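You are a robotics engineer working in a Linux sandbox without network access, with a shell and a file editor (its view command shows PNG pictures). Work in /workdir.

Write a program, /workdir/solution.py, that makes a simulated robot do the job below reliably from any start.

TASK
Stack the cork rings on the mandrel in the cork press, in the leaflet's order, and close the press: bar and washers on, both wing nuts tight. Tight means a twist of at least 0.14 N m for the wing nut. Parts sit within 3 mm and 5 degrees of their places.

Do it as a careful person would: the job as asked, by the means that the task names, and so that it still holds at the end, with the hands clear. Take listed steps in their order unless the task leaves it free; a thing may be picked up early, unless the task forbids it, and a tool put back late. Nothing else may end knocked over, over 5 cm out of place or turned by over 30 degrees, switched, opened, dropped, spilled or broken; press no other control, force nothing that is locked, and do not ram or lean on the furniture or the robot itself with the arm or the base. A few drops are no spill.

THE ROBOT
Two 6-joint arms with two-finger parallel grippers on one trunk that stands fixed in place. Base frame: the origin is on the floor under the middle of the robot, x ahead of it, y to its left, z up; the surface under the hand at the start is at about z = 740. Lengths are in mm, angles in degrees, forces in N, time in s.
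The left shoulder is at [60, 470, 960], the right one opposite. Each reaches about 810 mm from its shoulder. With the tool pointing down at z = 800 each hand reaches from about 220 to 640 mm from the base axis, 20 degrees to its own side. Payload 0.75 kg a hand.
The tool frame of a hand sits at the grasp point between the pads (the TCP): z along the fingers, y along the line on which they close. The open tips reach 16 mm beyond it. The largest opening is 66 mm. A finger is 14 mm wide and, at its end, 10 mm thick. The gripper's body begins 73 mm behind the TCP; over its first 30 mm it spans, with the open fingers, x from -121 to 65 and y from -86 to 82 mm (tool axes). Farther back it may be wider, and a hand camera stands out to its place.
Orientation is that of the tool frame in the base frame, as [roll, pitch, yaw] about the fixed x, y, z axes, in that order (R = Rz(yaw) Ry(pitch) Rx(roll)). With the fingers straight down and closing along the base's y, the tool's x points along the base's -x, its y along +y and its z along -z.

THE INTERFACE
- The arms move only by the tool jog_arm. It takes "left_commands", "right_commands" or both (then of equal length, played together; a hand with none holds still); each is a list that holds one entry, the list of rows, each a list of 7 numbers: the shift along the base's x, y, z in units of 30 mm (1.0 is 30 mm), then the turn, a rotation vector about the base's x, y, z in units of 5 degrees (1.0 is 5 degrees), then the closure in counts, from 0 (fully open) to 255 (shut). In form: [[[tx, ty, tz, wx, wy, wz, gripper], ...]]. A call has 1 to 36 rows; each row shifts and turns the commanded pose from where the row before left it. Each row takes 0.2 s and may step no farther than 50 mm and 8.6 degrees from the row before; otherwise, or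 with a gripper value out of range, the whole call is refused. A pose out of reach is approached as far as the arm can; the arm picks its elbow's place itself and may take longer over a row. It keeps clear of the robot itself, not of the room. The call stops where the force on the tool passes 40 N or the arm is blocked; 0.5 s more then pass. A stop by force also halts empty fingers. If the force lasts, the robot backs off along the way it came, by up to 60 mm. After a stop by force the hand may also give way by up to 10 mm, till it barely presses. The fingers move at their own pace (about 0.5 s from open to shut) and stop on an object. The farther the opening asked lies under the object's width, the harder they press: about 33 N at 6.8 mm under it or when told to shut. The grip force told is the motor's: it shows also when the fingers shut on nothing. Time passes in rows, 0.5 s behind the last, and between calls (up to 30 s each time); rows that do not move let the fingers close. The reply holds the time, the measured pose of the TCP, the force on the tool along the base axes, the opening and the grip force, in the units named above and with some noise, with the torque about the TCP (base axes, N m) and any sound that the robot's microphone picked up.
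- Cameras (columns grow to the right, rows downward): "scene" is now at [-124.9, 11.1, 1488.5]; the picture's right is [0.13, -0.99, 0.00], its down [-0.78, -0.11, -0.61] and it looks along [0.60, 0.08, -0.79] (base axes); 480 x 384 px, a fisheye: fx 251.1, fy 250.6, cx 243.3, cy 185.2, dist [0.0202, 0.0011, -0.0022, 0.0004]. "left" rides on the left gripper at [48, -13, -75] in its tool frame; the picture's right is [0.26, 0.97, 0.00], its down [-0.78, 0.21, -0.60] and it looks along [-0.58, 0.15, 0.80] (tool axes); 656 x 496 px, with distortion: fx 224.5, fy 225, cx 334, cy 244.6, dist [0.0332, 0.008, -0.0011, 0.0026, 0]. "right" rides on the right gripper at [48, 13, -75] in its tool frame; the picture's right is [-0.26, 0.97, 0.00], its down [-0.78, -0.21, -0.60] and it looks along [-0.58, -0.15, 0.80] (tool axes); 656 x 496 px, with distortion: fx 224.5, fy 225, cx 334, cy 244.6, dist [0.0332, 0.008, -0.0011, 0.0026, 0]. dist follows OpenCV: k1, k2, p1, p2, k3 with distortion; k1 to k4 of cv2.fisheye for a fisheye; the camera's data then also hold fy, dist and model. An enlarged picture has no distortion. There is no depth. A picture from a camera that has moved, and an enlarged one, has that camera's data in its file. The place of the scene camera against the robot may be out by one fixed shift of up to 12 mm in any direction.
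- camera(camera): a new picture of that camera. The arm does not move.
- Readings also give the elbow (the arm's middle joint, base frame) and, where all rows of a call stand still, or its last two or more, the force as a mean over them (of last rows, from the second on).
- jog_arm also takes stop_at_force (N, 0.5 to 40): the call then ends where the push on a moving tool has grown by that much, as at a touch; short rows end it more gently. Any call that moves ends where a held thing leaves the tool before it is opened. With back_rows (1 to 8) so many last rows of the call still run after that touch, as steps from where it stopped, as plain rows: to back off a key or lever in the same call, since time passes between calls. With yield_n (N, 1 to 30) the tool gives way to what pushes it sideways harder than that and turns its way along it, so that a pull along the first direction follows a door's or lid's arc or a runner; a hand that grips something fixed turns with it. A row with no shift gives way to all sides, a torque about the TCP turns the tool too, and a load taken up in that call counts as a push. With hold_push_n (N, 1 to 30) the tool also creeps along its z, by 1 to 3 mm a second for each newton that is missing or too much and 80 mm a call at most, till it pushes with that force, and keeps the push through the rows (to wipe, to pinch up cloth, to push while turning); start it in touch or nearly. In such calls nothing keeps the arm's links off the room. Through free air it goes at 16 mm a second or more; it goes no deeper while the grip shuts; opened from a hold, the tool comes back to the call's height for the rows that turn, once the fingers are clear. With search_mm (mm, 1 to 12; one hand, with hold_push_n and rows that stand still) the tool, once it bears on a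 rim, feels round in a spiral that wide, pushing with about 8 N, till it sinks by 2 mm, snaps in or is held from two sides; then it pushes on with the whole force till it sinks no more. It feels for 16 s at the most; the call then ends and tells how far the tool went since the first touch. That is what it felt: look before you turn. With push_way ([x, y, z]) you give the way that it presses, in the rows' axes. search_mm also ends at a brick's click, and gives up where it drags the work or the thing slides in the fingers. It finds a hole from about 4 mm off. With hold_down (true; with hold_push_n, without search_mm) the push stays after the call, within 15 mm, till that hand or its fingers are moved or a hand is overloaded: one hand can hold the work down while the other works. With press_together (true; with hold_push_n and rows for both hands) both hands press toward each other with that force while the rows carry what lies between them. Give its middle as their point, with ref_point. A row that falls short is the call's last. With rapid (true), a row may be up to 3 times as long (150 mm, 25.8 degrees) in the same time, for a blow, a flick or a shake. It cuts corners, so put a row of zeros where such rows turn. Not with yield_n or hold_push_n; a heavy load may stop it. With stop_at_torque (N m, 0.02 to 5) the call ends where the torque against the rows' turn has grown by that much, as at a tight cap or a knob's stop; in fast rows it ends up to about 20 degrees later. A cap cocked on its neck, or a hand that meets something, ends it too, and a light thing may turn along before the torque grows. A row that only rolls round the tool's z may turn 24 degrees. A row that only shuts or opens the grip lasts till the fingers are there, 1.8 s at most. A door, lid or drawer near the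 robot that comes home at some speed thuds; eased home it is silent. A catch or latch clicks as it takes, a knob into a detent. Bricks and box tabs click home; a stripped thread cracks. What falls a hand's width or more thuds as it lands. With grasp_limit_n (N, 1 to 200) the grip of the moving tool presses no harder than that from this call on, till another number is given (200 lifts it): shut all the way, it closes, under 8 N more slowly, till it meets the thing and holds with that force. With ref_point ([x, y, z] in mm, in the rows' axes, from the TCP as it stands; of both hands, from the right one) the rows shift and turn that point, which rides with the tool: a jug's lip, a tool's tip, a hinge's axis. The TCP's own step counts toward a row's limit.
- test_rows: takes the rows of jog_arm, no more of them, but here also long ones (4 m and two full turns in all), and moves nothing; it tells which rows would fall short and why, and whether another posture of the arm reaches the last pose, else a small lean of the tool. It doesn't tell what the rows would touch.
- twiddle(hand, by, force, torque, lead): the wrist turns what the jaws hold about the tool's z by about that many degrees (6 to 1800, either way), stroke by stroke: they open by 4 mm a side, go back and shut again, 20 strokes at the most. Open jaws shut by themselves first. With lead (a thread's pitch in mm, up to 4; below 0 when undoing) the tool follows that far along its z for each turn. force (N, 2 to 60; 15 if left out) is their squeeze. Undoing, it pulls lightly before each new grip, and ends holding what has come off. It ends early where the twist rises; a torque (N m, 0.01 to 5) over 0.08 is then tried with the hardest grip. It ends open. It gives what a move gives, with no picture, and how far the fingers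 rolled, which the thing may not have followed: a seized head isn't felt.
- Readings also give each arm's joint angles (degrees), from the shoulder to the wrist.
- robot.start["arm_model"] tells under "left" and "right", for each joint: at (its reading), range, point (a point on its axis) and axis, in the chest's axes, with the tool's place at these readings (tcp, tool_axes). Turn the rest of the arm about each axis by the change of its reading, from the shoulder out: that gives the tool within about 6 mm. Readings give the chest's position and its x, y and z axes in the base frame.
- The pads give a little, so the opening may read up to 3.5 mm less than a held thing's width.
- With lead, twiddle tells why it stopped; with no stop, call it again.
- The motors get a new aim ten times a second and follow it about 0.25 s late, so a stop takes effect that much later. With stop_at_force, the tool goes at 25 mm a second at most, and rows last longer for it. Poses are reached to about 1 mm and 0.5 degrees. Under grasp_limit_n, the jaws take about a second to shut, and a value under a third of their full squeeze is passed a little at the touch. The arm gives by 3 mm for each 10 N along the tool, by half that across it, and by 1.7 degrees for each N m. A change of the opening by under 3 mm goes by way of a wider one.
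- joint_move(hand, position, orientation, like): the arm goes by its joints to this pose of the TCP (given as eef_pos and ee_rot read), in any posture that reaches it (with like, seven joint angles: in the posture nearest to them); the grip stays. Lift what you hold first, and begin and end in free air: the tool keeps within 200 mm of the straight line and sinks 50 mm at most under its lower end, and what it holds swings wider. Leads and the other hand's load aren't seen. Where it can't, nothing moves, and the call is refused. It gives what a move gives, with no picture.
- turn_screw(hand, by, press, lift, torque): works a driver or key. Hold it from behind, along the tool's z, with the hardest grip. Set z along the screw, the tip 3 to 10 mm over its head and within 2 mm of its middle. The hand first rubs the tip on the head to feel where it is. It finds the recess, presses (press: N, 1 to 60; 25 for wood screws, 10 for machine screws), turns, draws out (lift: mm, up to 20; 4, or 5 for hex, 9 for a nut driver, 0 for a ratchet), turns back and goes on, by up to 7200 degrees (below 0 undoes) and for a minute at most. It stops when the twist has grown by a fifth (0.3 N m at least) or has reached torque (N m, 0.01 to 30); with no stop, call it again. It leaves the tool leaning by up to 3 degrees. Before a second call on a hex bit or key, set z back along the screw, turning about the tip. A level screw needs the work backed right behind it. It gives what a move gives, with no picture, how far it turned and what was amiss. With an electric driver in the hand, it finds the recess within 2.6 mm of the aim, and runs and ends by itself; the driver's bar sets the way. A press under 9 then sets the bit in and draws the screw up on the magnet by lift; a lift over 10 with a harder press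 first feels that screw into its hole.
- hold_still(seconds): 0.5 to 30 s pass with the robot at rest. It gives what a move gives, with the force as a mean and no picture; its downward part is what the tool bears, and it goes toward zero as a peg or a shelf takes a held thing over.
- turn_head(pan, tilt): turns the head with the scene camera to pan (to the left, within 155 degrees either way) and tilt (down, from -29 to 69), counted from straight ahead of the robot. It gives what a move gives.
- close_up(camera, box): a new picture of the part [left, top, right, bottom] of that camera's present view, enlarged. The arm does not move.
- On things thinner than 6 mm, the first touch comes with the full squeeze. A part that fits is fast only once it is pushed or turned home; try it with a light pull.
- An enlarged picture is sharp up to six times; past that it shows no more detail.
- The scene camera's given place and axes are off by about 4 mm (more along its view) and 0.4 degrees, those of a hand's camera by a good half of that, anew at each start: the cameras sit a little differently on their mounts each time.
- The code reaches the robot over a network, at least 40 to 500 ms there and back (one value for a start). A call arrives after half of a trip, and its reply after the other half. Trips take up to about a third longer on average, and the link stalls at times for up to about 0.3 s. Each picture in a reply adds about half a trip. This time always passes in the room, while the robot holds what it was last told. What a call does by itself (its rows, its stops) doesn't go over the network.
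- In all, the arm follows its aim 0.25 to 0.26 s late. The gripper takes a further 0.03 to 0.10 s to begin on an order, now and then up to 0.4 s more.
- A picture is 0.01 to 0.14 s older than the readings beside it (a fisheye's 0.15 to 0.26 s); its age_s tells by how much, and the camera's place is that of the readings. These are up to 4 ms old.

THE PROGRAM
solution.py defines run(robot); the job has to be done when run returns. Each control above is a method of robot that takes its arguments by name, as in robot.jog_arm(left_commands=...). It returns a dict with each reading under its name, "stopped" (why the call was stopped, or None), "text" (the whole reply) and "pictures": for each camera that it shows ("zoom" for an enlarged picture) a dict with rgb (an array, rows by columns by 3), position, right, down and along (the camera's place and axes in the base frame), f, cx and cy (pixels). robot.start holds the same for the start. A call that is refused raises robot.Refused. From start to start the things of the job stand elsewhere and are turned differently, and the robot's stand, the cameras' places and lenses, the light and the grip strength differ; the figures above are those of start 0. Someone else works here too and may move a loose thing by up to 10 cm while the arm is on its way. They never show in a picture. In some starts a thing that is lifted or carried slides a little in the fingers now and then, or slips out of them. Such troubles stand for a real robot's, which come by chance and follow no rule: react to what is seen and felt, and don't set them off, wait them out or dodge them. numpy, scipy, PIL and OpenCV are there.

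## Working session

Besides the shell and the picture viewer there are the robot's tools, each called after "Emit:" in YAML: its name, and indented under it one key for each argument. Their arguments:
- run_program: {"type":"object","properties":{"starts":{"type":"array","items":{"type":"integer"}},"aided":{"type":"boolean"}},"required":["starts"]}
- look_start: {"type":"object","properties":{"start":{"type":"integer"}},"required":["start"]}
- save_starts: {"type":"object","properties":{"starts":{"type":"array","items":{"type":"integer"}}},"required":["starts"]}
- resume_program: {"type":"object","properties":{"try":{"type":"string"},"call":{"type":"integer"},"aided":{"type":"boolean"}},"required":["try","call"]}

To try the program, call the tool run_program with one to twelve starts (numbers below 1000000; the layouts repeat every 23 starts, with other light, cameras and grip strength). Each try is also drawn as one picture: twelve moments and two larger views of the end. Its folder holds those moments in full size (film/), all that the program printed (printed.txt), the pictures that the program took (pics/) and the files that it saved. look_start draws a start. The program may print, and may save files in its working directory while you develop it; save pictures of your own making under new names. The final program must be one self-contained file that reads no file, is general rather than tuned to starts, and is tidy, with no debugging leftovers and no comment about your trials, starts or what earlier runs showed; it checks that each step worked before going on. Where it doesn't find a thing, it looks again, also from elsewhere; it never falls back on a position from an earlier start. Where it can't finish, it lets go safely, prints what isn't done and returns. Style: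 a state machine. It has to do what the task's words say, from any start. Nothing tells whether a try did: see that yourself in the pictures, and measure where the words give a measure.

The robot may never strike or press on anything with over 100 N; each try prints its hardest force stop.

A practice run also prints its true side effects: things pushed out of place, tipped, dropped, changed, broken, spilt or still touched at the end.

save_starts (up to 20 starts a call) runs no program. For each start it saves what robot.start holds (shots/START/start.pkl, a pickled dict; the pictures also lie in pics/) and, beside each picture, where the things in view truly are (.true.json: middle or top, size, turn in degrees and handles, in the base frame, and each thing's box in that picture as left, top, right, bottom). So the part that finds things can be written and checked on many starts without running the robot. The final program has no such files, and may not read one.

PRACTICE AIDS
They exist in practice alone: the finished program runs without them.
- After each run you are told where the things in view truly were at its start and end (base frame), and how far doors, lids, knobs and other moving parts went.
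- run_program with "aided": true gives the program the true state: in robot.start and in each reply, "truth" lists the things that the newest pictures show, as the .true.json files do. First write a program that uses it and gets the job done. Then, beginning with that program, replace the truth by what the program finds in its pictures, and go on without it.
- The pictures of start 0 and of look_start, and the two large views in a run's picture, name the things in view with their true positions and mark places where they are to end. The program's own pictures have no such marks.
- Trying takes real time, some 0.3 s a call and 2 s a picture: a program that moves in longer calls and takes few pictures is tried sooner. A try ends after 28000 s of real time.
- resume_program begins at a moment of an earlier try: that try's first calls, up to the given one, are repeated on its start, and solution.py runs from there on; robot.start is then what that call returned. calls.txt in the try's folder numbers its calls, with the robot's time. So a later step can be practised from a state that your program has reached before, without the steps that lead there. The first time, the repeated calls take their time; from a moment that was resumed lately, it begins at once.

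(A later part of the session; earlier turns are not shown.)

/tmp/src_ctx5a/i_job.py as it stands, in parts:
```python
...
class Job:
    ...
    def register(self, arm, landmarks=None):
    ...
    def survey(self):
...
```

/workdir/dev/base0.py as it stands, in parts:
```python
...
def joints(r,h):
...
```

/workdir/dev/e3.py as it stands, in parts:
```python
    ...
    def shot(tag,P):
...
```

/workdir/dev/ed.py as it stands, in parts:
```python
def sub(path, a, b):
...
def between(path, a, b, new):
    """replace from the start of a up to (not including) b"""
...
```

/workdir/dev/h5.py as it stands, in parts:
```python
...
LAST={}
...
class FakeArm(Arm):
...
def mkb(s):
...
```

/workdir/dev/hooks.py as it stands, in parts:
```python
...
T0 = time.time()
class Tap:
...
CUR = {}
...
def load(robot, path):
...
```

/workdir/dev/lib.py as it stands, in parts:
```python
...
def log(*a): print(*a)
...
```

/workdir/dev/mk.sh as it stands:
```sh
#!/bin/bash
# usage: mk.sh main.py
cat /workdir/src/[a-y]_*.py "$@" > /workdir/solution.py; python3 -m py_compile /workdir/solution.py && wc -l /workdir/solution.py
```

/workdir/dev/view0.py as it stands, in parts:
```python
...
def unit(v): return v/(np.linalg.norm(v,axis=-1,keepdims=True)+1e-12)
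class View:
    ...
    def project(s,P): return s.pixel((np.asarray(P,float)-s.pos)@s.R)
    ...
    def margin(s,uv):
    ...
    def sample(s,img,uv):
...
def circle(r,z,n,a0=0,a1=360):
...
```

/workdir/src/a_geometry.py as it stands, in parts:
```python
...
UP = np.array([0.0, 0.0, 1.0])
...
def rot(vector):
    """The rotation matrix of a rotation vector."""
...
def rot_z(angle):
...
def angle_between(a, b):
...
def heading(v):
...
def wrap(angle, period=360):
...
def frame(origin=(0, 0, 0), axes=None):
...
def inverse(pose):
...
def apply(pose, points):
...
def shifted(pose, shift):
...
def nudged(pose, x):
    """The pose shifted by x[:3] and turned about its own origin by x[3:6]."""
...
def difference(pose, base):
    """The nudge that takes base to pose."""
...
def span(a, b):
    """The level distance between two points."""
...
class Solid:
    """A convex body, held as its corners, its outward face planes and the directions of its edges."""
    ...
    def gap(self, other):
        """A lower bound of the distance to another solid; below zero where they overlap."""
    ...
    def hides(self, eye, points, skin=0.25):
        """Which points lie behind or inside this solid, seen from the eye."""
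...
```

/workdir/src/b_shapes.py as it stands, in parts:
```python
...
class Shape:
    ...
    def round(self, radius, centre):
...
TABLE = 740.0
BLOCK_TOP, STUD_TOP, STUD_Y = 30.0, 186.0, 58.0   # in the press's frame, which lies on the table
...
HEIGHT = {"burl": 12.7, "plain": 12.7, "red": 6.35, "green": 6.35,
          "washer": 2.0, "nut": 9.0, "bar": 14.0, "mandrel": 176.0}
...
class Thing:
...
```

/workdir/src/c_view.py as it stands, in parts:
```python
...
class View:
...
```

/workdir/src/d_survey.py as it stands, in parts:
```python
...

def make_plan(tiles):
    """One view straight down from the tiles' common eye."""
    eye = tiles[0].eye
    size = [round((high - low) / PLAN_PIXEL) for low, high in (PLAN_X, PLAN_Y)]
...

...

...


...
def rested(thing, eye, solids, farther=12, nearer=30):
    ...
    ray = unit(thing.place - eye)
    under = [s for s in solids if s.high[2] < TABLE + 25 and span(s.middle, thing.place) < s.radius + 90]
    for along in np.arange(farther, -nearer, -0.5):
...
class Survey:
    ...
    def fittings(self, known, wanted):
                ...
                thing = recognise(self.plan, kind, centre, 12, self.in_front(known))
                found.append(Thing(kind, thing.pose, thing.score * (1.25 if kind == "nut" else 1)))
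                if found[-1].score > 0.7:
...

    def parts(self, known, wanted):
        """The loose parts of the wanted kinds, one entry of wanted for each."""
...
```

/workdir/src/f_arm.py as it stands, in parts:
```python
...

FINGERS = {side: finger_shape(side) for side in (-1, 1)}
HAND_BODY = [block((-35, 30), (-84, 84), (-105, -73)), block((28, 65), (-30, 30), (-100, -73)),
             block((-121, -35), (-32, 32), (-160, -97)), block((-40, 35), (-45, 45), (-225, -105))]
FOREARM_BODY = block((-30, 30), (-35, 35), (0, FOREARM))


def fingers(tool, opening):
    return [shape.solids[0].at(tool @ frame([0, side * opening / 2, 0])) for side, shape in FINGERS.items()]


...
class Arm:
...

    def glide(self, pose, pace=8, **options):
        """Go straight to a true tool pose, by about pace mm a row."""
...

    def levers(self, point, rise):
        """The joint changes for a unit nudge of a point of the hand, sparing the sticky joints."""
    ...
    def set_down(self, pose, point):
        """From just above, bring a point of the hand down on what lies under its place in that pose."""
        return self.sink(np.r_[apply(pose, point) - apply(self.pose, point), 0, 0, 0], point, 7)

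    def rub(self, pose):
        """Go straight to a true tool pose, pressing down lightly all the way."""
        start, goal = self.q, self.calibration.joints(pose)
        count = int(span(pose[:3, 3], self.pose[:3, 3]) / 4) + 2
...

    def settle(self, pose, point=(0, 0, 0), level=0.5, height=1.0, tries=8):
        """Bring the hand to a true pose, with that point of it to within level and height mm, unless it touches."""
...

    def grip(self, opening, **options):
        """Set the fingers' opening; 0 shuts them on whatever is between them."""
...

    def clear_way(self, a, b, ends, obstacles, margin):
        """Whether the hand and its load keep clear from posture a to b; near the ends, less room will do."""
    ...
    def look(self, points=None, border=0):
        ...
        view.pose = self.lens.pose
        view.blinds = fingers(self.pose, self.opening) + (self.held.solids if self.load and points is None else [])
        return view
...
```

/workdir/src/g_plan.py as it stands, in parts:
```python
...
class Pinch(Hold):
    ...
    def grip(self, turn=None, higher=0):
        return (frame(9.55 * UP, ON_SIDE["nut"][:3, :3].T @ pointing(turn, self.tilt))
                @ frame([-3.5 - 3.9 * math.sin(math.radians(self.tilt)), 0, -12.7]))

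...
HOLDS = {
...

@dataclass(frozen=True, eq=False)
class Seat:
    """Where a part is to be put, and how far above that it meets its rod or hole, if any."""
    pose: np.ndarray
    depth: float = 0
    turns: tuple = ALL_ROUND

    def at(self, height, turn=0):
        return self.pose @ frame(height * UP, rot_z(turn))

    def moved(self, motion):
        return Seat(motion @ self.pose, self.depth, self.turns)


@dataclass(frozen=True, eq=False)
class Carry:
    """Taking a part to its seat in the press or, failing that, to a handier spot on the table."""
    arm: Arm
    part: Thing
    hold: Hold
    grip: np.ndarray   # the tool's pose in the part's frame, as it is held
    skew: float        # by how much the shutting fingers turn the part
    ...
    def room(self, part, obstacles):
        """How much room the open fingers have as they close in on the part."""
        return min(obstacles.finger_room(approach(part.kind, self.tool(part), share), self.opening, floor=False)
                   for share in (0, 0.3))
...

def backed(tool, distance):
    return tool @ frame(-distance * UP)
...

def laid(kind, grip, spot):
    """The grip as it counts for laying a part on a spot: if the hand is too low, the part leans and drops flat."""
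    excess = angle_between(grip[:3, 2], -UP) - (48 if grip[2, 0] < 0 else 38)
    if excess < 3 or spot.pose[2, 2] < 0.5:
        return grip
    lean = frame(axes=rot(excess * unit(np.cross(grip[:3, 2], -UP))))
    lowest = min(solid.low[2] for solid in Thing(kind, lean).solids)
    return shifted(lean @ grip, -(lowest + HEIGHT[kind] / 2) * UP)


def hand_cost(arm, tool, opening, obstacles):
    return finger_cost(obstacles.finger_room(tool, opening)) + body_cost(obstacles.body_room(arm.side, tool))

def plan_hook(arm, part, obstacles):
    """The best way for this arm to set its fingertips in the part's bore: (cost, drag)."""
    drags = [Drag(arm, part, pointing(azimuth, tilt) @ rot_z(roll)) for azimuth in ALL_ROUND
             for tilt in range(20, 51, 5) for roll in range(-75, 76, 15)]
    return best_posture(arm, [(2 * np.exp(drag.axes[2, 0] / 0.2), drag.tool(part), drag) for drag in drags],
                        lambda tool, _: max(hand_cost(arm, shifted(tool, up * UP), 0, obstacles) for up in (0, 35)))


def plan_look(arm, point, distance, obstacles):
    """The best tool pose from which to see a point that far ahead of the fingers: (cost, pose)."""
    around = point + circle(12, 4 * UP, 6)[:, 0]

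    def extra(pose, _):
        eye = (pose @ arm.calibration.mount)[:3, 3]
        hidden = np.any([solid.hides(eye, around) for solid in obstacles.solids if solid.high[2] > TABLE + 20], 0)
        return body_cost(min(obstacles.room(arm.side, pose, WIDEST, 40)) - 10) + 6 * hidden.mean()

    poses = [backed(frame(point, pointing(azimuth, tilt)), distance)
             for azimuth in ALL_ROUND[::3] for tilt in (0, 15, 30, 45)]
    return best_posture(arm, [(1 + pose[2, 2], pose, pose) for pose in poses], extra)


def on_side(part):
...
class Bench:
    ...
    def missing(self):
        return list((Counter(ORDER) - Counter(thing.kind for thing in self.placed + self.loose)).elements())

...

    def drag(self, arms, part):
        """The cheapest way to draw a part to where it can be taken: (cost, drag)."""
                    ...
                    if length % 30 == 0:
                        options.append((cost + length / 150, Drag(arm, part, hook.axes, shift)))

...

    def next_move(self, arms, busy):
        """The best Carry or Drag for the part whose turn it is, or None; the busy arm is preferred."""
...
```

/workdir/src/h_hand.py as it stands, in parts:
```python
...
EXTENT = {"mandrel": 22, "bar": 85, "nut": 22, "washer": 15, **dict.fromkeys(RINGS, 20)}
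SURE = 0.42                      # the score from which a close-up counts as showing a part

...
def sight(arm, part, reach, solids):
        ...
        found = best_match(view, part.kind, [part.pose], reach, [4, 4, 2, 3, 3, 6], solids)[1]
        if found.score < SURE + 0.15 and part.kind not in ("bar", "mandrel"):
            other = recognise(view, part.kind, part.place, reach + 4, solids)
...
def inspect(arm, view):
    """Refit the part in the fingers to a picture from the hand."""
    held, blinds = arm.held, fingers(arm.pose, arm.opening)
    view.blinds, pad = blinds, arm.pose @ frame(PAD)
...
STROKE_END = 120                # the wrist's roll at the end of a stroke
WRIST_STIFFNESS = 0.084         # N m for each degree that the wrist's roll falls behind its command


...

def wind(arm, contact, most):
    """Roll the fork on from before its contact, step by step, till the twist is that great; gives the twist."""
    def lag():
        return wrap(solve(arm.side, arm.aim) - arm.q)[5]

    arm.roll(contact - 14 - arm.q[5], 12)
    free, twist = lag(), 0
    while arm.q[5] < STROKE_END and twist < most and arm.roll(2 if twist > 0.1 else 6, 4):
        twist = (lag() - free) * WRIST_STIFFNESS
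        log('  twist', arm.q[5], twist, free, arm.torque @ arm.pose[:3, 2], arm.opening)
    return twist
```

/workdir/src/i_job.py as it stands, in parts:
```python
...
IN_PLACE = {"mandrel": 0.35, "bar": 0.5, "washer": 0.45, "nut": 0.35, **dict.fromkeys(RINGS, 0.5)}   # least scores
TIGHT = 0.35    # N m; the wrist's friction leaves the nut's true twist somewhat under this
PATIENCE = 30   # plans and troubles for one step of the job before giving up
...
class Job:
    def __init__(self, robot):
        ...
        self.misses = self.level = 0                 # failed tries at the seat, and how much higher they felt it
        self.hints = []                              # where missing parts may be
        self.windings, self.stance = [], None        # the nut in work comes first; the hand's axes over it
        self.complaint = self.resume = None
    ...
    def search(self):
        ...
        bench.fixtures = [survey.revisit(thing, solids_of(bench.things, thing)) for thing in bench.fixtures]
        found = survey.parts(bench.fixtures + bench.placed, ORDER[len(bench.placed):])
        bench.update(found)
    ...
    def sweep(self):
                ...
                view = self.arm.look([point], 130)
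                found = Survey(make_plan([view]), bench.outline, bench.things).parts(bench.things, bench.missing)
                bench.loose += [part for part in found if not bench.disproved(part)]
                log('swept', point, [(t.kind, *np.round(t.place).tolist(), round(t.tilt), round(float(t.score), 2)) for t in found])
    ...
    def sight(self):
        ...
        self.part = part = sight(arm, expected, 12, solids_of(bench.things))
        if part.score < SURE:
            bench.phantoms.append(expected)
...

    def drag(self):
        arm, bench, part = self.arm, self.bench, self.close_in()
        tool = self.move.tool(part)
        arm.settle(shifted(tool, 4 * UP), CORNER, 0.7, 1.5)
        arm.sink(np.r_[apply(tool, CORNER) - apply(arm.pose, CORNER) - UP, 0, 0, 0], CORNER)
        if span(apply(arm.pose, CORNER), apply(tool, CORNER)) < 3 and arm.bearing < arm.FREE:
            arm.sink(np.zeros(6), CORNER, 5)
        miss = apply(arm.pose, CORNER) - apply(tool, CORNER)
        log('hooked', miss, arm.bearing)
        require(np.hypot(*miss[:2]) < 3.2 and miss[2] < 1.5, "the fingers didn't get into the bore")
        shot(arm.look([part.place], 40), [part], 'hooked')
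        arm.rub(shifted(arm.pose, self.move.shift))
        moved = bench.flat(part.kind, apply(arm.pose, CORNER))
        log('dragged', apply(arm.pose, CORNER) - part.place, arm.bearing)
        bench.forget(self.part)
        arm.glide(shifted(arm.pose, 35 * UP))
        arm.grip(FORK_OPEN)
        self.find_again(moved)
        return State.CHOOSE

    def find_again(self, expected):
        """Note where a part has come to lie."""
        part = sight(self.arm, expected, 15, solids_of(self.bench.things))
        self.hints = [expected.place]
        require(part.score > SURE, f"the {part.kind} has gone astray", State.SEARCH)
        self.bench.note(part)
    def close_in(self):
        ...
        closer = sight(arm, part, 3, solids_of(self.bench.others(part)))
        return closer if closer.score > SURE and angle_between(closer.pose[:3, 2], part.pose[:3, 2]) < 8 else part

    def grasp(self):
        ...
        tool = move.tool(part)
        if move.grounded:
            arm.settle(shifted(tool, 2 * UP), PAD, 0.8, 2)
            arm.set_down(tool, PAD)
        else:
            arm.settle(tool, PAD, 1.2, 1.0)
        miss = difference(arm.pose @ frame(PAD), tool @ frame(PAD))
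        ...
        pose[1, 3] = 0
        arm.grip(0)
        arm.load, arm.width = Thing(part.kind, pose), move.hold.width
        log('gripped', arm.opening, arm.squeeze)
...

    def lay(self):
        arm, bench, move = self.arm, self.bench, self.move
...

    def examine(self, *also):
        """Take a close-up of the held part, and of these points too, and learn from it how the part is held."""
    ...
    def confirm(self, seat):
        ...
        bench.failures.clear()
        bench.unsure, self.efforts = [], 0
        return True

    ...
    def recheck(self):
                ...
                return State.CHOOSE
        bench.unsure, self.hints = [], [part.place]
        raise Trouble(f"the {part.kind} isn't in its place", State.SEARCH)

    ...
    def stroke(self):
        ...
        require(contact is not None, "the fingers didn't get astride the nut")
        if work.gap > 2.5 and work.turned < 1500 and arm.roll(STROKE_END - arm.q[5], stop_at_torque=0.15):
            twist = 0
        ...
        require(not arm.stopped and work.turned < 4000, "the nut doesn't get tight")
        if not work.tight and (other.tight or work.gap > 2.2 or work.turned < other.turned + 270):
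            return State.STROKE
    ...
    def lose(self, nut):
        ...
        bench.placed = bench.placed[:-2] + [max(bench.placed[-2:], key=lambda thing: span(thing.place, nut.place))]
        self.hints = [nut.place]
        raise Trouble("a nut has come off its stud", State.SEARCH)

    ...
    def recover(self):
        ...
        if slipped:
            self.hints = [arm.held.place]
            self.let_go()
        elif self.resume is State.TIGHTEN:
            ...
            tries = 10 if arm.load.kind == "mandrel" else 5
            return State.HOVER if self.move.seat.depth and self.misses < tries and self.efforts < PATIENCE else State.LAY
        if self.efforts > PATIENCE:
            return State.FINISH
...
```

```bash
cd /workdir/dev; cp -r ../src /workdir/dev/src_031; cat > e1.py <<'E'
from ed import *
# blunt fingers
sub('f_arm.py', '''FINGERS = {side: finger_shape(side) for side in (-1, 1)}
''', '''FINGERS = {side: finger_shape(side) for side in (-1, 1)}
# The pads make a fingertip blunter to the touch than it looks.
PAD_X, PAD_THICKNESS = (-6.0, 8.3), 8.4
PADDED = {side: Solid([*shape.solids[0].corners, *((x, side * PAD_THICKNESS, TIP) for x in PAD_X), (PAD_X[0], 0, TIP)])
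          for side, shape in FINGERS.items()}
''')
sub('f_arm.py', '''def fingers(tool, opening):
    return [shape.solids[0].at(tool @ frame([0, side * opening / 2, 0])) for side, shape in FINGERS.items()]
''', '''def fingers(tool, opening, padded=True):
    return [(PADDED[side] if padded else shape.solids[0]).at(tool @ frame([0, side * opening / 2, 0]))
            for side, shape in FINGERS.items()]
''')
sub('f_arm.py', "view.blinds = fingers(self.pose, self.opening) + (self.held.solids if self.load and points is None else [])",
 "view.blinds = fingers(self.pose, self.opening, False) + (self.held.solids if self.load and points is None else [])")
sub('h_hand.py', "held, blinds = arm.held, fingers(arm.pose, arm.opening)", "held, blinds = arm.held, fingers(arm.pose, arm.opening, False)")
sub('f_arm.py', '''        return self.sink(np.r_[apply(pose, point) - apply(self.pose, point), 0, 0, 0], point, 7)
''', '''        press = 2.5 + 4.5 * (span(pose[:3, 3], shoulder(self.side)) / 600) ** 2
        return self.sink(np.r_[apply(pose, point) - apply(self.pose, point), 0, 0, 0], point, press)
''')
between('f_arm.py', "    def grip(self, opening, **options):", "    def clear_way", '''    def grip(self, opening):
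        """Set the fingers' opening; 0 shuts them on whatever is between them."""
        self.closure = int(round(255 * np.clip(1 - opening / WIDEST, 0, 1)))
        return self.jog([np.zeros(6)] * 4)

''')
# pinch
sub('g_plan.py', "@ frame([-3.5 - 3.9 * math.sin(math.radians(self.tilt)), 0, -12.7]))", "@ frame([-np.interp(self.tilt, (-15, 15), (PAD_X[0] + 1.7, PAD_X[1] - 1.7)), 0, 3.3 - TIP]))")
between('g_plan.py', '''@dataclass(frozen=True, eq=False)
class Drag:''', "def backed(", '''@dataclass(frozen=True, eq=False)
class Drag:
    """Drawing a part along the table with the shut fingertips pressed on it, best with a corner in its bore."""
    arm: Arm
    part: Thing
    axes: np.ndarray
    aside: np.ndarray   # where the part is pressed, from the middle of its top
    shift: np.ndarray = None
    key, opening = "drag", 0

    @property
    def point(self):
        """The lowest point of the shut fingertips."""
        return np.array([np.interp(-self.axes[2, 0], (-0.12, 0.12), PAD_X),
                         np.interp(-self.axes[2, 1], (-0.12, 0.12), (-PAD_THICKNESS, PAD_THICKNESS)), TIP])

    def tool(self, part):
        return frame(apply(part.pose, HEIGHT[part.kind] / 2 * UP) + self.aside - self.axes @ self.point, self.axes)


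''')
between('g_plan.py', "def laid(", "def hand_cost", '''def laid(kind, grip, spot):
    """The grip as it counts for laying a part on a spot: if the hand is too low, the part drops the last bit."""
    excess = angle_between(grip[:3, 2], -UP) - (48 if grip[2, 0] < 0 else 38)
    leaning = excess > 3 and spot.pose[2, 2] > 0.5
    lean = frame(axes=rot(leaning * excess * unit(np.cross(grip[:3, 2], -UP))))
    solids = Thing(kind, spot.pose @ lean).solids + fingers(spot.pose @ lean @ grip, 0)
    return shifted(lean @ grip, (TABLE - min(solid.low[2] for solid in solids)) * spot.pose[2, :3])


''')
between('g_plan.py', "def plan_hook(", "def plan_look", '''def plan_hook(arm, part, obstacles):
    """The best way for this arm to press its fingertips on the part: (cost, drag)."""
    wings = Obstacles(part.solids[1:])

    def crowding(tool, _):
        if any(wings.distance(solid, 1) < -1 for solid in fingers(tool, 0)):
            return np.inf
        return max(hand_cost(arm, shifted(tool, up * UP), 0, obstacles) for up in (0, 35))

    outward = heading(part.place - shoulder(arm.side))
    stances = [pointing(outward + azimuth, tilt) @ rot_z(roll) for azimuth in range(-90, 91, 10)
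               for tilt in range(0, 53, 4) for roll in range(-105, 106, 15)]
    for asides in ([0 * UP], circle(8, 0 * UP, 6)[:, 0])[:1 + (part.kind == "washer")]:
        drags = [Drag(arm, part, axes, aside) for axes in stances for aside in asides]
        cost, drag = best_posture(arm, [(np.exp(-np.abs(drag.axes[2, :2]).min() / 0.15), drag.tool(part), drag)
                                        for drag in drags], crowding)
        if drag:
            break
    return cost, drag


''')
sub('g_plan.py', "Drag(arm, part, hook.axes, shift)", "replace(hook, shift=shift)")
between('i_job.py', "    def drag(self):", "    def find_again", '''    def drag(self):
        arm, bench, move, part = self.arm, self.bench, self.move, self.close_in()
        tool, point = move.tool(part), move.point
        arm.settle(shifted(tool, 4 * UP), point, 0.7, 1.5)
        for press in (0, 5):
            miss = apply(arm.pose, point) - apply(tool, point)
            if arm.bearing < arm.FREE:
                arm.sink(np.r_[-miss * [miss[2] > 2, miss[2] > 2, miss[2] > 0], 0, 0, 0], point, press)
        miss = apply(arm.pose, point) - apply(tool, point)
        log('hooked', miss, arm.bearing, point, move.aside)
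        shot(arm.look([part.place], 40), [part], 'hooked')
        require(np.hypot(*miss[:2]) < 5 and miss[2] < 2.5, f"the fingers didn't come down on the {part.kind}")
        arm.rub(shifted(arm.pose, move.shift))
        moved = bench.flat(part.kind, apply(arm.pose, point) - move.aside)
        log('dragged', apply(arm.pose, point) - part.place, arm.bearing)
        bench.forget(self.part)
        arm.glide(shifted(arm.pose, 35 * UP))
        arm.grip(FORK_OPEN)
        self.find_again(moved)
        return State.CHOOSE

''')
sub('i_job.py', '''        arm.grip(0)
        arm.load, arm.width''', '''        if move.grounded:
            arm.relax()
        arm.grip(move.hold.width - 1.5)
        arm.grip(0)
        arm.load, arm.width''')
E
python3 e1.py; cat > z1.py <<'E'
from h5 import *
def zone(a):
    s,kind=a
    b=mkb(s); arms=[FakeArm(k) for k in SIDES]
    n={'washer':14,'nut':16,'plain':9}[kind]
    b.loose=[]
    for k in range(n): b.placed.append(Thing(b.kind,b.seats()[0].pose))
    p=b.press.place; out=f'{s} {kind} press {p[:2].round()}\n'; t=time.process_time()
    for dx in (130,100,75,55,-55,-75):
        out+=f'{dx:5d} '
        for dy in (120,80,40,0,-40,-80,-120):
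            part=b.flat(kind,p+[dx,dy,0])
            if part.place[2]>TABLE+9+HEIGHT[kind]/2 or b.inside(part.place)<15: out+='    - '; continue
            b.loose=[part]; m=b.next_move(arms,None)
            out+='  XXX ' if m is None else f' {"D" if isinstance(m,Drag) else "C" if m.seat.depth else "R"}{LAST["c"]:4.1f}'
        out+='\n'
    return out+f'{time.process_time()-t:.0f}s'
if __name__=='__main__':
    with Pool(2) as p:
        for t in p.imap(zone,[(int(s),sys.argv[1]) for s in sys.argv[2:]]): print(t,flush=True)
E
export OMP_NUM_THREADS=1 OPENBLAS_NUM_THREADS=1; timeout 560 python3 z1.py washer 19 16
```

```text
(no output)
```

```bash
cd /workdir/dev; export OMP_NUM_THREADS=1 OPENBLAS_NUM_THREADS=1; cat > z2.py <<'E'
from h5 import *
import cProfile,pstats
b=mkb(19); arms=[FakeArm(k) for k in SIDES]; b.loose=[]
for k in range(14): b.placed.append(Thing(b.kind,b.seats()[0].pose))
b.loose=[b.flat('washer',[544,-75,0])]
pr=cProfile.Profile(); pr.enable(); m=b.next_move(arms,None); pr.disable()
print(LAST, m and (m.arm.side,m.aside,m.shift,m.point,m.axes[2]))
pstats.Stats(pr).sort_stats('cumtime').print_stats(28)
E
timeout 500 python3 z2.py | cut -c1-150 | grep -v "^$" | head -40
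```

```text
{'c': inf} None
         22601030 function calls (22211532 primitive calls) in 43.854 seconds
   Ordered by: cumulative time
   List reduced from 228 to 28 due to restriction <28>
   ncalls  tottime  percall  cumtime  percall filename:lineno(function)
        1    0.000    0.000   43.975   43.975 /workdir/src/g_plan.py:481(next_move)
       63    0.080    0.001   41.918    0.665 /workdir/src/g_plan.py:161(best_posture)
        1    0.004    0.004   40.243   40.243 /workdir/src/g_plan.py:457(drag)
        2    0.232    0.116   38.875   19.437 /workdir/src/g_plan.py:238(plan_hook)
    73/41    0.026    0.000   38.208    0.932 /workdir/src/g_plan.py:151(cheapest)
     4140    0.028    0.000   37.983    0.009 /workdir/src/g_plan.py:163(rest)
575228/246854    0.560    0.000   28.093    0.000 {built-in method builtins.max}
    51427    1.052    0.000   27.820    0.001 /workdir/src/f_arm.py:48(distance)
332045/270955    0.193    0.000   27.799    0.000 {built-in method builtins.min}
     1812    0.010    0.000   27.576    0.015 /workdir/src/g_plan.py:242(crowding)
    29561    0.328    0.000   27.460    0.001 /workdir/src/f_arm.py:53(gap)
     5436    0.033    0.000   27.259    0.005 /workdir/src/g_plan.py:245(<genexpr>)
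     3653    0.038    0.000   27.221    0.007 /workdir/src/g_plan.py:234(hand_cost)
   306332    0.620    0.000   25.804    0.000 /workdir/src/f_arm.py:51(<genexpr>)
   254907    3.063    0.000   25.184    0.000 /workdir/src/a_geometry.py:130(gap)
     4305    0.058    0.000   22.495    0.005 /workdir/src/f_arm.py:62(body_room)
   764721    4.420    0.000    8.622    0.000 /workdir/src/a_geometry.py:132(<genexpr>)
     3895    0.016    0.000    7.476    0.002 /workdir/src/f_arm.py:59(finger_room)
    11685    0.020    0.000    7.011    0.001 /workdir/src/f_arm.py:60(<genexpr>)
  1912827    6.290    0.000    6.290    0.000 {method 'reduce' of 'numpy.ufunc' objects}
     4374    0.048    0.000    5.621    0.001 /workdir/src/e_kinematics.py:87(joints)
    47375    1.354    0.000    5.173    0.000 /workdir/src/e_kinematics.py:25(solve)
   791717    0.654    0.000    3.885    0.000 {method 'min' of 'numpy.ndarray' objects}
       40    0.007    0.000    3.834    0.096 /workdir/src/g_plan.py:173(plan_pick)
   880941    0.635    0.000    3.366    0.000 {method 'max' of 'numpy.ndarray' objects}
```

```bash
cd /workdir/dev; export OMP_NUM_THREADS=1 OPENBLAS_NUM_THREADS=1; cat > z3.py <<'E'
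from h5 import *
b=mkb(19); arms=[FakeArm(k) for k in SIDES]; b.loose=[]
for k in range(14): b.placed.append(Thing(b.kind,b.seats()[0].pose))
part=b.flat('washer',[544,-75,0]); ob=b.obstacles()
print([(t.kind,t.place.round(),round(heading(t.pose[:3,0]))) for t in b.fixtures])
for arm in arms:
    out=[]
    o=heading(part.place-shoulder(arm.side))
    for az in range(-90,91,10):
        for tilt in range(0,57,4):
            for roll in range(-180,180,15):
                d=Drag(arm,part,pointing(o+az,tilt)@rot_z(roll),0*UP); t=d.tool(part); q=solve(arm.side,t)
                s=strain(q)
                if s<np.inf: out.append((round(ob.body_room(arm.side,t),1),round(ob.body_room(arm.side,shifted(t,35*UP)),1),round(ob.finger_room(t,0),1),round(s,1),az,tilt,roll,q.round()))
    out.sort(key=lambda x:-min(x[:2])); print(arm.side,len(out)); [print('  ',*[float(v) if np.isscalar(v) else v for v in x]) for x in out[:8]]
    c,h=plan_hook(arm,part,ob); print(c,h and (h.aside,h.axes[2]))
E
timeout 500 python3 z3.py
```

```text
[('press', array([480., -80., 740.]), 0), ('ring board', array([479., 190., 740.]), 0), ('parts board', array([ 481., -351.,  740.]), 0), ('leaflet', array([ 719., -160.,  740.]), -5)]
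left 20
   -10.8 -20.8 -26.4 2.4 -10.0 52.0 -90.0 [-45.  68.  49. -42.  15. -41.]
   -18.1 -20.8 -28.0 2.8 -10.0 52.0 90.0 [-46.  68.  49. -42.  15. 139.]
   -17.3 -25.6 -25.2 2.4 -10.0 52.0 -105.0 [-46.  68.  49. -41.  15. -57.]
   -26.1 -26.1 -6.3 2.5 -10.0 52.0 -120.0 [-46.  68.  49. -41.  16. -73.]
   -25.2 -27.1 -25.2 2.7 -10.0 52.0 75.0 [-46.  68.  50. -40.  15. 122.]
   -30.5 -30.5 -1.0 2.3 -10.0 52.0 -30.0 [-46.  68.  49. -40.  16.  17.]
   -31.1 -31.1 -28.0 2.4 10.0 52.0 90.0 [-51.  68.  49.  42.  15.  41.]
   -32.0 -32.0 -6.2 2.6 -10.0 52.0 60.0 [-46.  68.  49. -40.  16. 107.]
inf None
right 2875
   5.5 5.5 2.0 1.3 60.0 44.0 150.0 [26. 66. 49. 49. 61. 54.]
   5.3 5.3 2.0 1.2 60.0 36.0 90.0 [29. 65. 47. 39. 61.  2.]
   5.3 5.3 2.0 1.1 60.0 40.0 90.0 [28. 65. 49. 45. 60. -3.]
   5.3 5.3 2.0 1.1 60.0 44.0 90.0 [26. 65. 50. 50. 60. -7.]
   5.3 5.3 2.0 1.2 60.0 48.0 90.0 [ 25.  66.  52.  55.  61. -11.]
   4.8 4.8 2.0 1.2 60.0 40.0 135.0 [28. 65. 48. 44. 61. 43.]
   5.9 4.7 2.0 1.3 60.0 36.0 135.0 [29. 65. 46. 39. 61. 47.]
   4.4 4.4 2.0 1.3 60.0 44.0 75.0 [ 26.  66.  48.  49.  61. -21.]
4.63986709702807 (array([0., 0., 0.]), array([-0.18,  0.67, -0.72]))
```

```bash
cd /workdir/dev; export OMP_NUM_THREADS=1 OPENBLAS_NUM_THREADS=1; cat > z4.py <<'E'
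from h5 import *
b=mkb(19); arms=[FakeArm(k) for k in SIDES]; b.loose=[]
for k in range(14): b.placed.append(Thing(b.kind,b.seats()[0].pose))
part=b.flat('washer',[544,-75,0]); obstacles=b.obstacles(); arm=arms[1]
c,hook=plan_hook(arm,part,obstacles)
for way in range(0,360,20):
    for length in range(10,151,10):
        shift = length * rot_z(way)[:, 0]
        tool, moved = shifted(hook.tool(part), shift), Thing(part.kind, shifted(part.pose, shift + UP / 2))
        r=(effort(arm.side, arm.calibration.joints(tool, 1)), obstacles.finger_room(tool,0),obstacles.body_room(arm.side,tool),obstacles.gap(moved.solids[0], 5, floor=False))
        if r[0]==np.inf or r[1]<.5 or r[2]<4 or r[3]<min(length/10-2,4): break
    print(way,length,np.array(r))
for x in (640,610,580,550):
    print(x,' '.join('%4.1f'%cheapest([(hold.price, (a, hold)) for a in arms for hold in HOLDS['washer']],lambda way: plan_pick(way[0], b.flat('washer',[x,y,0]), way[1], obstacles)[0])[0] for y in range(100,-280,-30)))
E
timeout 500 python3 z4.py
```

```text
0 10 [  inf  2.   11.39  5.  ]
20 10 [  inf  2.   11.39  5.  ]
40 10 [  inf  2.   10.76  5.  ]
60 10 [ inf 2.   8.94 5.  ]
80 10 [ inf 2.   6.18 5.  ]
100 10 [1.47 2.   3.23 5.  ]
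120 10 [ 1.29  2.   -0.18  5.  ]
140 10 [ 1.14  2.   -3.17  5.  ]
160 10 [ 1.04  2.   -5.21  4.63]
180 10 [ 0.97  2.   -5.44  4.01]
200 10 [ 0.94  2.   -5.39  4.6 ]
220 10 [ 0.95  2.   -4.16  5.  ]
240 10 [ 0.99  2.   -1.46  5.  ]
260 10 [1.07 2.   1.92 5.  ]
280 60 [0.84 2.   3.39 5.  ]
300 60 [  inf  2.   11.39  5.  ]
320 20 [  inf  2.   11.39  5.  ]
340 10 [  inf  2.   11.39  5.  ]
640  2.9  3.7  inf  inf  inf  inf  5.0  3.2  1.9  1.6  1.3  1.0  0.9
610  1.9  2.3  3.4  inf  inf  inf  3.4  2.5  2.0  1.2  0.8  0.8  0.6
580  1.2  1.6  2.7  4.3  inf  inf  5.1  4.5  2.9  1.5  0.7  0.5  0.4
550  0.9  1.3  2.0  4.2  inf  inf  inf  5.3  2.8  1.9  1.0  0.6  0.3
```

```bash
cd /workdir/dev; cat > e2.py <<'E'
from ed import *
sub('g_plan.py', '''self.axes @ self.point, self.axes)

''', '''self.axes @ self.point, self.axes)

    def end(self, tool):
        """Where the drag takes the hand from that pose; it turns along with the arm."""
        start = apply(tool, self.point)
        outward = start - shoulder(self.arm.side)
        return frame(start + self.shift, rot_z(heading(outward + self.shift) - heading(outward))) @ shifted(tool, -start)

''')
sub('g_plan.py', '''        if any(wings.distance(solid, 1) < -1 for solid in fingers(tool, 0)):
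            return np.inf
        return max(hand_cost(arm, shifted(tool, up * UP), 0, obstacles) for up in (0, 35))
''', '''        cost = hand_cost(arm, tool, 0, obstacles)
        if cost == np.inf or any(wings.distance(solid, 1) < -1 for solid in fingers(tool, 0)):
            return np.inf
        return max(cost, hand_cost(arm, shifted(tool, 35 * UP), 0, obstacles))
''')
between('g_plan.py', "    def drag(self, arms, part):", "    def next_move", '''    def drags(self, hook, obstacles):
        """The drags from that hook that keep clear of the obstacles: in each direction the longest, and a few more."""
        arm, part = hook.arm, hook.part
        for way in range(0, 360, 15):
            clear = []
            for length in range(10, 151, 10):
                drag = replace(hook, shift=length * rot_z(way)[:, 0])
                tool, moved = drag.end(hook.tool(part)), Thing(part.kind, shifted(part.pose, drag.shift + UP / 2))
                if (effort(arm.side, arm.calibration.joints(tool, 1)) + hand_cost(arm, tool, 0, obstacles) == np.inf
                        or obstacles.gap(moved.solids[0], 5, floor=False) < min(length / 10 - 2, 4)
                        or self.inside(moved.place) < 40):
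                    break
                clear.append(drag)
            yield from clear[:0:-4]

    def drag(self, arms, part):
        """The cheapest way to draw a part to where it can be taken, or at least into the open: (cost, drag)."""
        obstacles, options = self.obstacles(part), []
        for arm in arms if part.kind not in ("mandrel", "bar") and part.tilt < 42 else ():
            cost, hook = plan_hook(arm, part, obstacles)
            if hook:
                options += [(cost + np.linalg.norm(drag.shift) / 150, drag) for drag in self.drags(hook, obstacles)]

        def onward(drag):
            moved = self.flat(part.kind, part.place + drag.shift)
            gain = span(moved.place, self.press.place) - span(part.place, self.press.place)
            return min(12 - gain / 30, cheapest([(hold.price, (arm, hold)) for arm in arms for hold in HOLDS[part.kind]],
                                                lambda way: plan_pick(way[0], moved, way[1], obstacles)[0])[0])

        cost, drag = cheapest(options, onward)
        return cost + DRAG_PRICE + 2 * (part.kind == "nut") + self.failures[Drag.key], drag

''')
between('f_arm.py', "    def glide(self, pose", "    def levers(", '''    def line(self, pose, pace, eased=True):
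        """The postures on the straight way to a true tool pose, about pace mm apart."""
        start = forward(self.side, self.q)
        way = difference(forward(self.side, self.calibration.joints(pose)), start)
        count = int(max(np.linalg.norm(way[:3]), 3 * np.linalg.norm(way[3:])) / pace) + 1
        shares = self.eased(count) if eased else np.arange(1, count + 1) / count
        return [solve(self.side, nudged(start, share * way)) for share in shares]

    def glide(self, pose, pace=8, **options):
        return self.follow(self.line(pose, pace, not options), **options)

    def rub(self, pose):
        """Go straight to a true tool pose, pressing down lightly all the way."""
        return self.follow([q + np.eye(6)[1] for q in (self.q, *self.line(pose, 4, False))])

''')
between('f_arm.py', '''    def rub(self, pose):
        """Go straight to a true tool pose, pressing down lightly all the way."""
        start, goal''', "    def settle(", "")
sub('i_job.py', "arm.rub(shifted(arm.pose, move.shift))", "arm.rub(move.end(arm.pose))")
E
python3 e2.py; export OMP_NUM_THREADS=1 OPENBLAS_NUM_THREADS=1; cat > z2.py <<'E'
from h5 import *
b=mkb(19); arms=[FakeArm(k) for k in SIDES]; b.loose=[]
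for k in range(14): b.placed.append(Thing(b.kind,b.seats()[0].pose))
p=np.array([544,-75,0.])
for k in range(4):
    b.loose=[b.flat('washer',p)]; t=time.time(); m=b.next_move(arms,None)
    print(LAST, round(time.time()-t), m and ((m.arm.side,m.aside,m.shift,m.point,m.axes[2]) if isinstance(m,Drag) else m.hold))
    if not isinstance(m,Drag): break
    p=p+m.shift
E
timeout 300 python3 z2.py; (timeout 1500 python3 h5.py > /tmp/h5.out 2>&1 &)
```

```text
{'c': np.float64(10.976958891093489)} 24 ('right', array([0., 0., 0.]), array([ 12.94, -48.3 ,   0.  ]), array([ 8.3, -8.4, 16. ]), array([-0.18,  0.67, -0.72]))
{'c': np.float64(3.956463337999477)} 6 Hold(kind='washer', tilt=40, price=2.0, width=23.8, height=0, turns=(0, 10, 20, 30, 40, 50, 60, 70, 80, 90, 100, 110, 120, 130, 140, 150, 160, 170, 180, 190, 200, 210, 220, 230, 240, 250, 260, 270, 280, 290, 300, 310, 320, 330, 340, 350), aside=0, firm=True)
```

```bash
cd /workdir/dev; cat > e3.py <<'E'
from ed import *
# tightening by the torque reading
sub('h_hand.py', '''WRIST_STIFFNESS = 0.084         # N m for each degree that the wrist's roll falls behind its command
''', '')
between('h_hand.py', "def wind(", "", '''def wind(arm, contact, most):
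    """Roll the fork on from before its contact, step by step, till the twist is that great; gives the twist."""
    arm.roll(contact - 12 - arm.q[5], 12)
    twist = 0
    while arm.q[5] < STROKE_END and twist < most:
        step = 2 if twist > 0.36 else 4 if twist > 0.13 or arm.q[5] < contact + 14 else 12
        if not arm.roll(step, 4):
            break
        twist = -arm.torque @ arm.pose[:3, 2]
        log('  twist', arm.q[5], twist, wrap(solve(arm.side, arm.aim) - arm.q)[5], arm.opening)
    return twist


''')
sub('i_job.py', "TIGHT = 0.35    # N m; the wrist's friction leaves the nut's true twist somewhat under this",
 "TIGHT = 0.6     # N m as the wrist reads it, which leaves a wide margin for its friction")
sub('i_job.py', "if work.gap > 2.5 and work.turned < 1500 and", "if work.gap > 0.2 and work.turned < 1560 and")
sub('i_job.py', "work.gap > 2.2 or work.turned < other.turned + 270", "work.gap > 1.2 or work.turned < other.turned + 270")
sub('h_hand.py', "SURE = 0.42                      # the score from which a close-up counts as showing a part",
 '''SURE = {**dict.fromkeys(EXTENT, 0.42), "nut": 0.33}   # the score from which a close-up counts as showing a part''')
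sub('h_hand.py', "found.score < SURE + 0.15", "found.score < SURE[part.kind] + 0.15")
sub('i_job.py', "if part.score < SURE:", "if part.score < SURE[part.kind]:")
sub('i_job.py', "require(part.score > SURE, ", "require(part.score > SURE[part.kind], ")
sub('i_job.py', "        return closer if closer.score > SURE and angle_between(closer.pose[:3, 2], part.pose[:3, 2]) < 8 else part",
 "        alike = angle_between(closer.pose[:3, 2], part.pose[:3, 2]) < 8\n        return closer if alike and closer.score > SURE[part.kind] else part")
# strays
sub('d_survey.py', "    under = [s for s in solids if s.high[2] < TABLE + 25 and span(s.middle, thing.place) < s.radius + 90]",
 "    under = [s for s in solids if s.high[2] < max(TABLE + 25, thing.place[2] + 4)\n             and span(s.middle, thing.place) < s.radius + 90]")
between('d_survey.py', "    def parts(self, known, wanted):", "", '''    def strays(self, known, wanted):
        """Small parts that have fallen on the press's block, or on the bar in the press."""
        solids, found = solids_of(known), []
        ledges = [thing.pose @ frame([x, y, BLOCK_TOP]) for thing in known if thing.kind == "press"
                  for x in (-20, 0, 20) for y in range(-70, 71, 20)]
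        ledges += [thing.pose @ frame([0, y, HEIGHT["bar"] / 2]) for thing in known
                   if thing.kind == "bar" and thing.place[2] > TABLE + 100 for y in range(-70, 71, 20)]
        for ledge, kind in product(ledges, sorted(set(wanted) - {"mandrel", "bar"})):
            centre = apply(ledge, HEIGHT[kind] / 2 * UP)
            pixel = self.plan.project(centre)
            if (self.plan.margin(pixel) > 0 and View.sample(self.plan.rgb, pixel).any()
                    and not any(solid.hides(self.plan.eye, centre[None])[0] for solid in solids)):
                thing = recognise(self.plan, kind, centre, 12, solids)
                if abs(min(solid.low[2] for solid in thing.solids) - ledge[2, 3]) < 7:
                    found.append(Thing(kind, thing.pose, thing.score * BOOST.get(kind, 1)))
        return self.choose(found, known, wanted, 0.6)

    def parts(self, known, wanted, dropped=False):
        """The loose parts of the wanted kinds, one entry of wanted for each; dropped ones may lie on the press."""
        found = self.mandrel(known) if "mandrel" in wanted else []
        found += self.bar(known + found) if "bar" in wanted else []
        found += self.rings(known + found, wanted)
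        if "mandrel" in wanted and all(thing.kind != "mandrel" for thing in found):
            found += self.fallen_mandrel(known + found)
        found += self.fittings(known + found, wanted)
        return found + self.strays(known + found, lacking(wanted, found)) if dropped else found


''')
sub('d_survey.py', 'thing.score * (1.25 if kind == "nut" else 1)', 'thing.score * BOOST.get(kind, 1)')
sub('d_survey.py', '''

def make_plan(tiles):''', '''BOOST = {"nut": 1.25}   # a nut's many faint edges keep its score low


def lacking(kinds, things):
    return list((Counter(kinds) - Counter(thing.kind for thing in things)).elements())


def make_plan(tiles):''')
sub('g_plan.py', "        return list((Counter(ORDER) - Counter(thing.kind for thing in self.placed + self.loose)).elements())", "        return lacking(ORDER, self.placed + self.loose)")
sub('g_plan.py', '''        """How much room the open fingers have as they close in on the part."""
''', '''        """How much room the open fingers have as they close in on the part; none if they'd miss the ground."""
        if self.grounded and obstacles.finger_room(self.tool(part), self.opening) > 4:
            return -1
''')
sub('i_job.py', "found = survey.parts(bench.fixtures + bench.placed, ORDER[len(bench.placed):])", "found = survey.parts(bench.fixtures + bench.placed, ORDER[len(bench.placed):], self.dropped)")
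sub('i_job.py', '''                found = Survey(make_plan([view]), bench.outline, bench.things).parts(bench.things, bench.missing)
''', '''                survey = Survey(make_plan([view]), bench.outline, bench.things)
                found = survey.parts(bench.things, bench.missing, self.dropped)
''')
sub('i_job.py', '''        self.hints = []                              # where missing parts may be
''', '''        self.hints, self.dropped = [], False         # where missing parts may be, and whether one has fallen
''')
sub('i_job.py', '''            self.hints = [arm.held.place]
''', '''            self.hints, self.dropped = [arm.held.place], True
''')
sub('i_job.py', "        bench.unsure, self.hints = [], [part.place]\n", "        bench.unsure, self.hints, self.dropped = [], [part.place], True\n")
sub('i_job.py', "        self.hints = [nut.place]\n", "        self.hints, self.dropped = [nut.place], True\n")
sub('i_job.py', "        bench.unsure, self.efforts = [], 0\n", "        bench.unsure, self.efforts, self.dropped = [], 0, False\n")
# lay fallback
between('i_job.py', "    def lay(self):", "    def examine(", '''    def laying(self):
        """The hand's and the part's pose for laying it down: on a free spot or else, but for the mandrel, where it lay."""
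        arm, move, obstacles = self.arm, self.move, self.bench.obstacles()
        kind, planned = arm.load.kind, [] if move.seat.depth else [move.seat]
        for spot in planned + self.bench.spots(kind, arm, kind == "mandrel" or move.hold in SHIFTING)[:200]:
            grip = laid(kind, inverse(arm.load.pose), spot)
            turn = plan_place(arm, move.hold, grip, spot, obstacles)[1]
            if turn is not None:
                self.bench.failures[move.key] -= 0.8 * (spot in planned)
                return spot.at(0, turn) @ grip, spot.at(0, turn)
        require(kind != "mandrel", "there is nowhere to lay the mandrel")
        return move.tool(self.part), self.part.pose

    def lay(self):
        arm, kind = self.arm, self.arm.load.kind
        self.examine()
        tool, pose = self.laying()
        self.go(arm, shifted(tool, 30 * UP))
        self.register()
        arm.glide(shifted(tool, 6 * UP))
        arm.set_down(tool, PAD)
        log('laid', difference(arm.pose, tool), arm.bearing)
        require(arm.holding, f"the {kind} slipped")
        arm.relax()
        self.let_go()
        arm.glide(approach(kind, arm.pose))
        self.find_again(Thing(kind, pose))
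        return State.CHOOSE

''')
sub('i_job.py', '''            return State.HOVER if self.move.seat.depth and self.misses < tries and self.efforts < PATIENCE else State.LAY
''', '''            again = self.move.seat.depth and self.misses % tries and self.efforts < PATIENCE
            return State.HOVER if again else State.LAY
''')
E
python3 e3.py; cd ..; cat > dev/x5.py <<'E'
def run(robot):
    CUR['limit'] = 4200
    robot = CUR['robot'] = Tap(robot); job = Job(robot)
    try: job.run()
    except Exception: log(traceback.format_exc()); print('CRASH')
    log('END', len(job.bench.placed), job.done, 'real', time.time() - T0, 'cpu', time.process_time(), 'mem', resource.getrusage(resource.RUSAGE_SELF).ru_maxrss)
E
dev/mk.sh dev/hooks.py dev/x5.py; cat /tmp/h5.out
```

```text
2798 /workdir/solution.py
0 [473.  20.]  ma:r43 re:l49(4.0) ba:l34 wa:r20 wa:NOPART nu:r40(4.6) nu:DRAGr[  -0. -140.](9.1) nu:r40 54s
1 [427.  15.]  ma:r43 ba:r24 wa:r10 wa:r30 nu:r20 nu:r30 52s
2 [476.  24.]  ma:r43 ba:r43 wa:r20 wa:l40(3.3) nu:l20 nu:r20 46s
```

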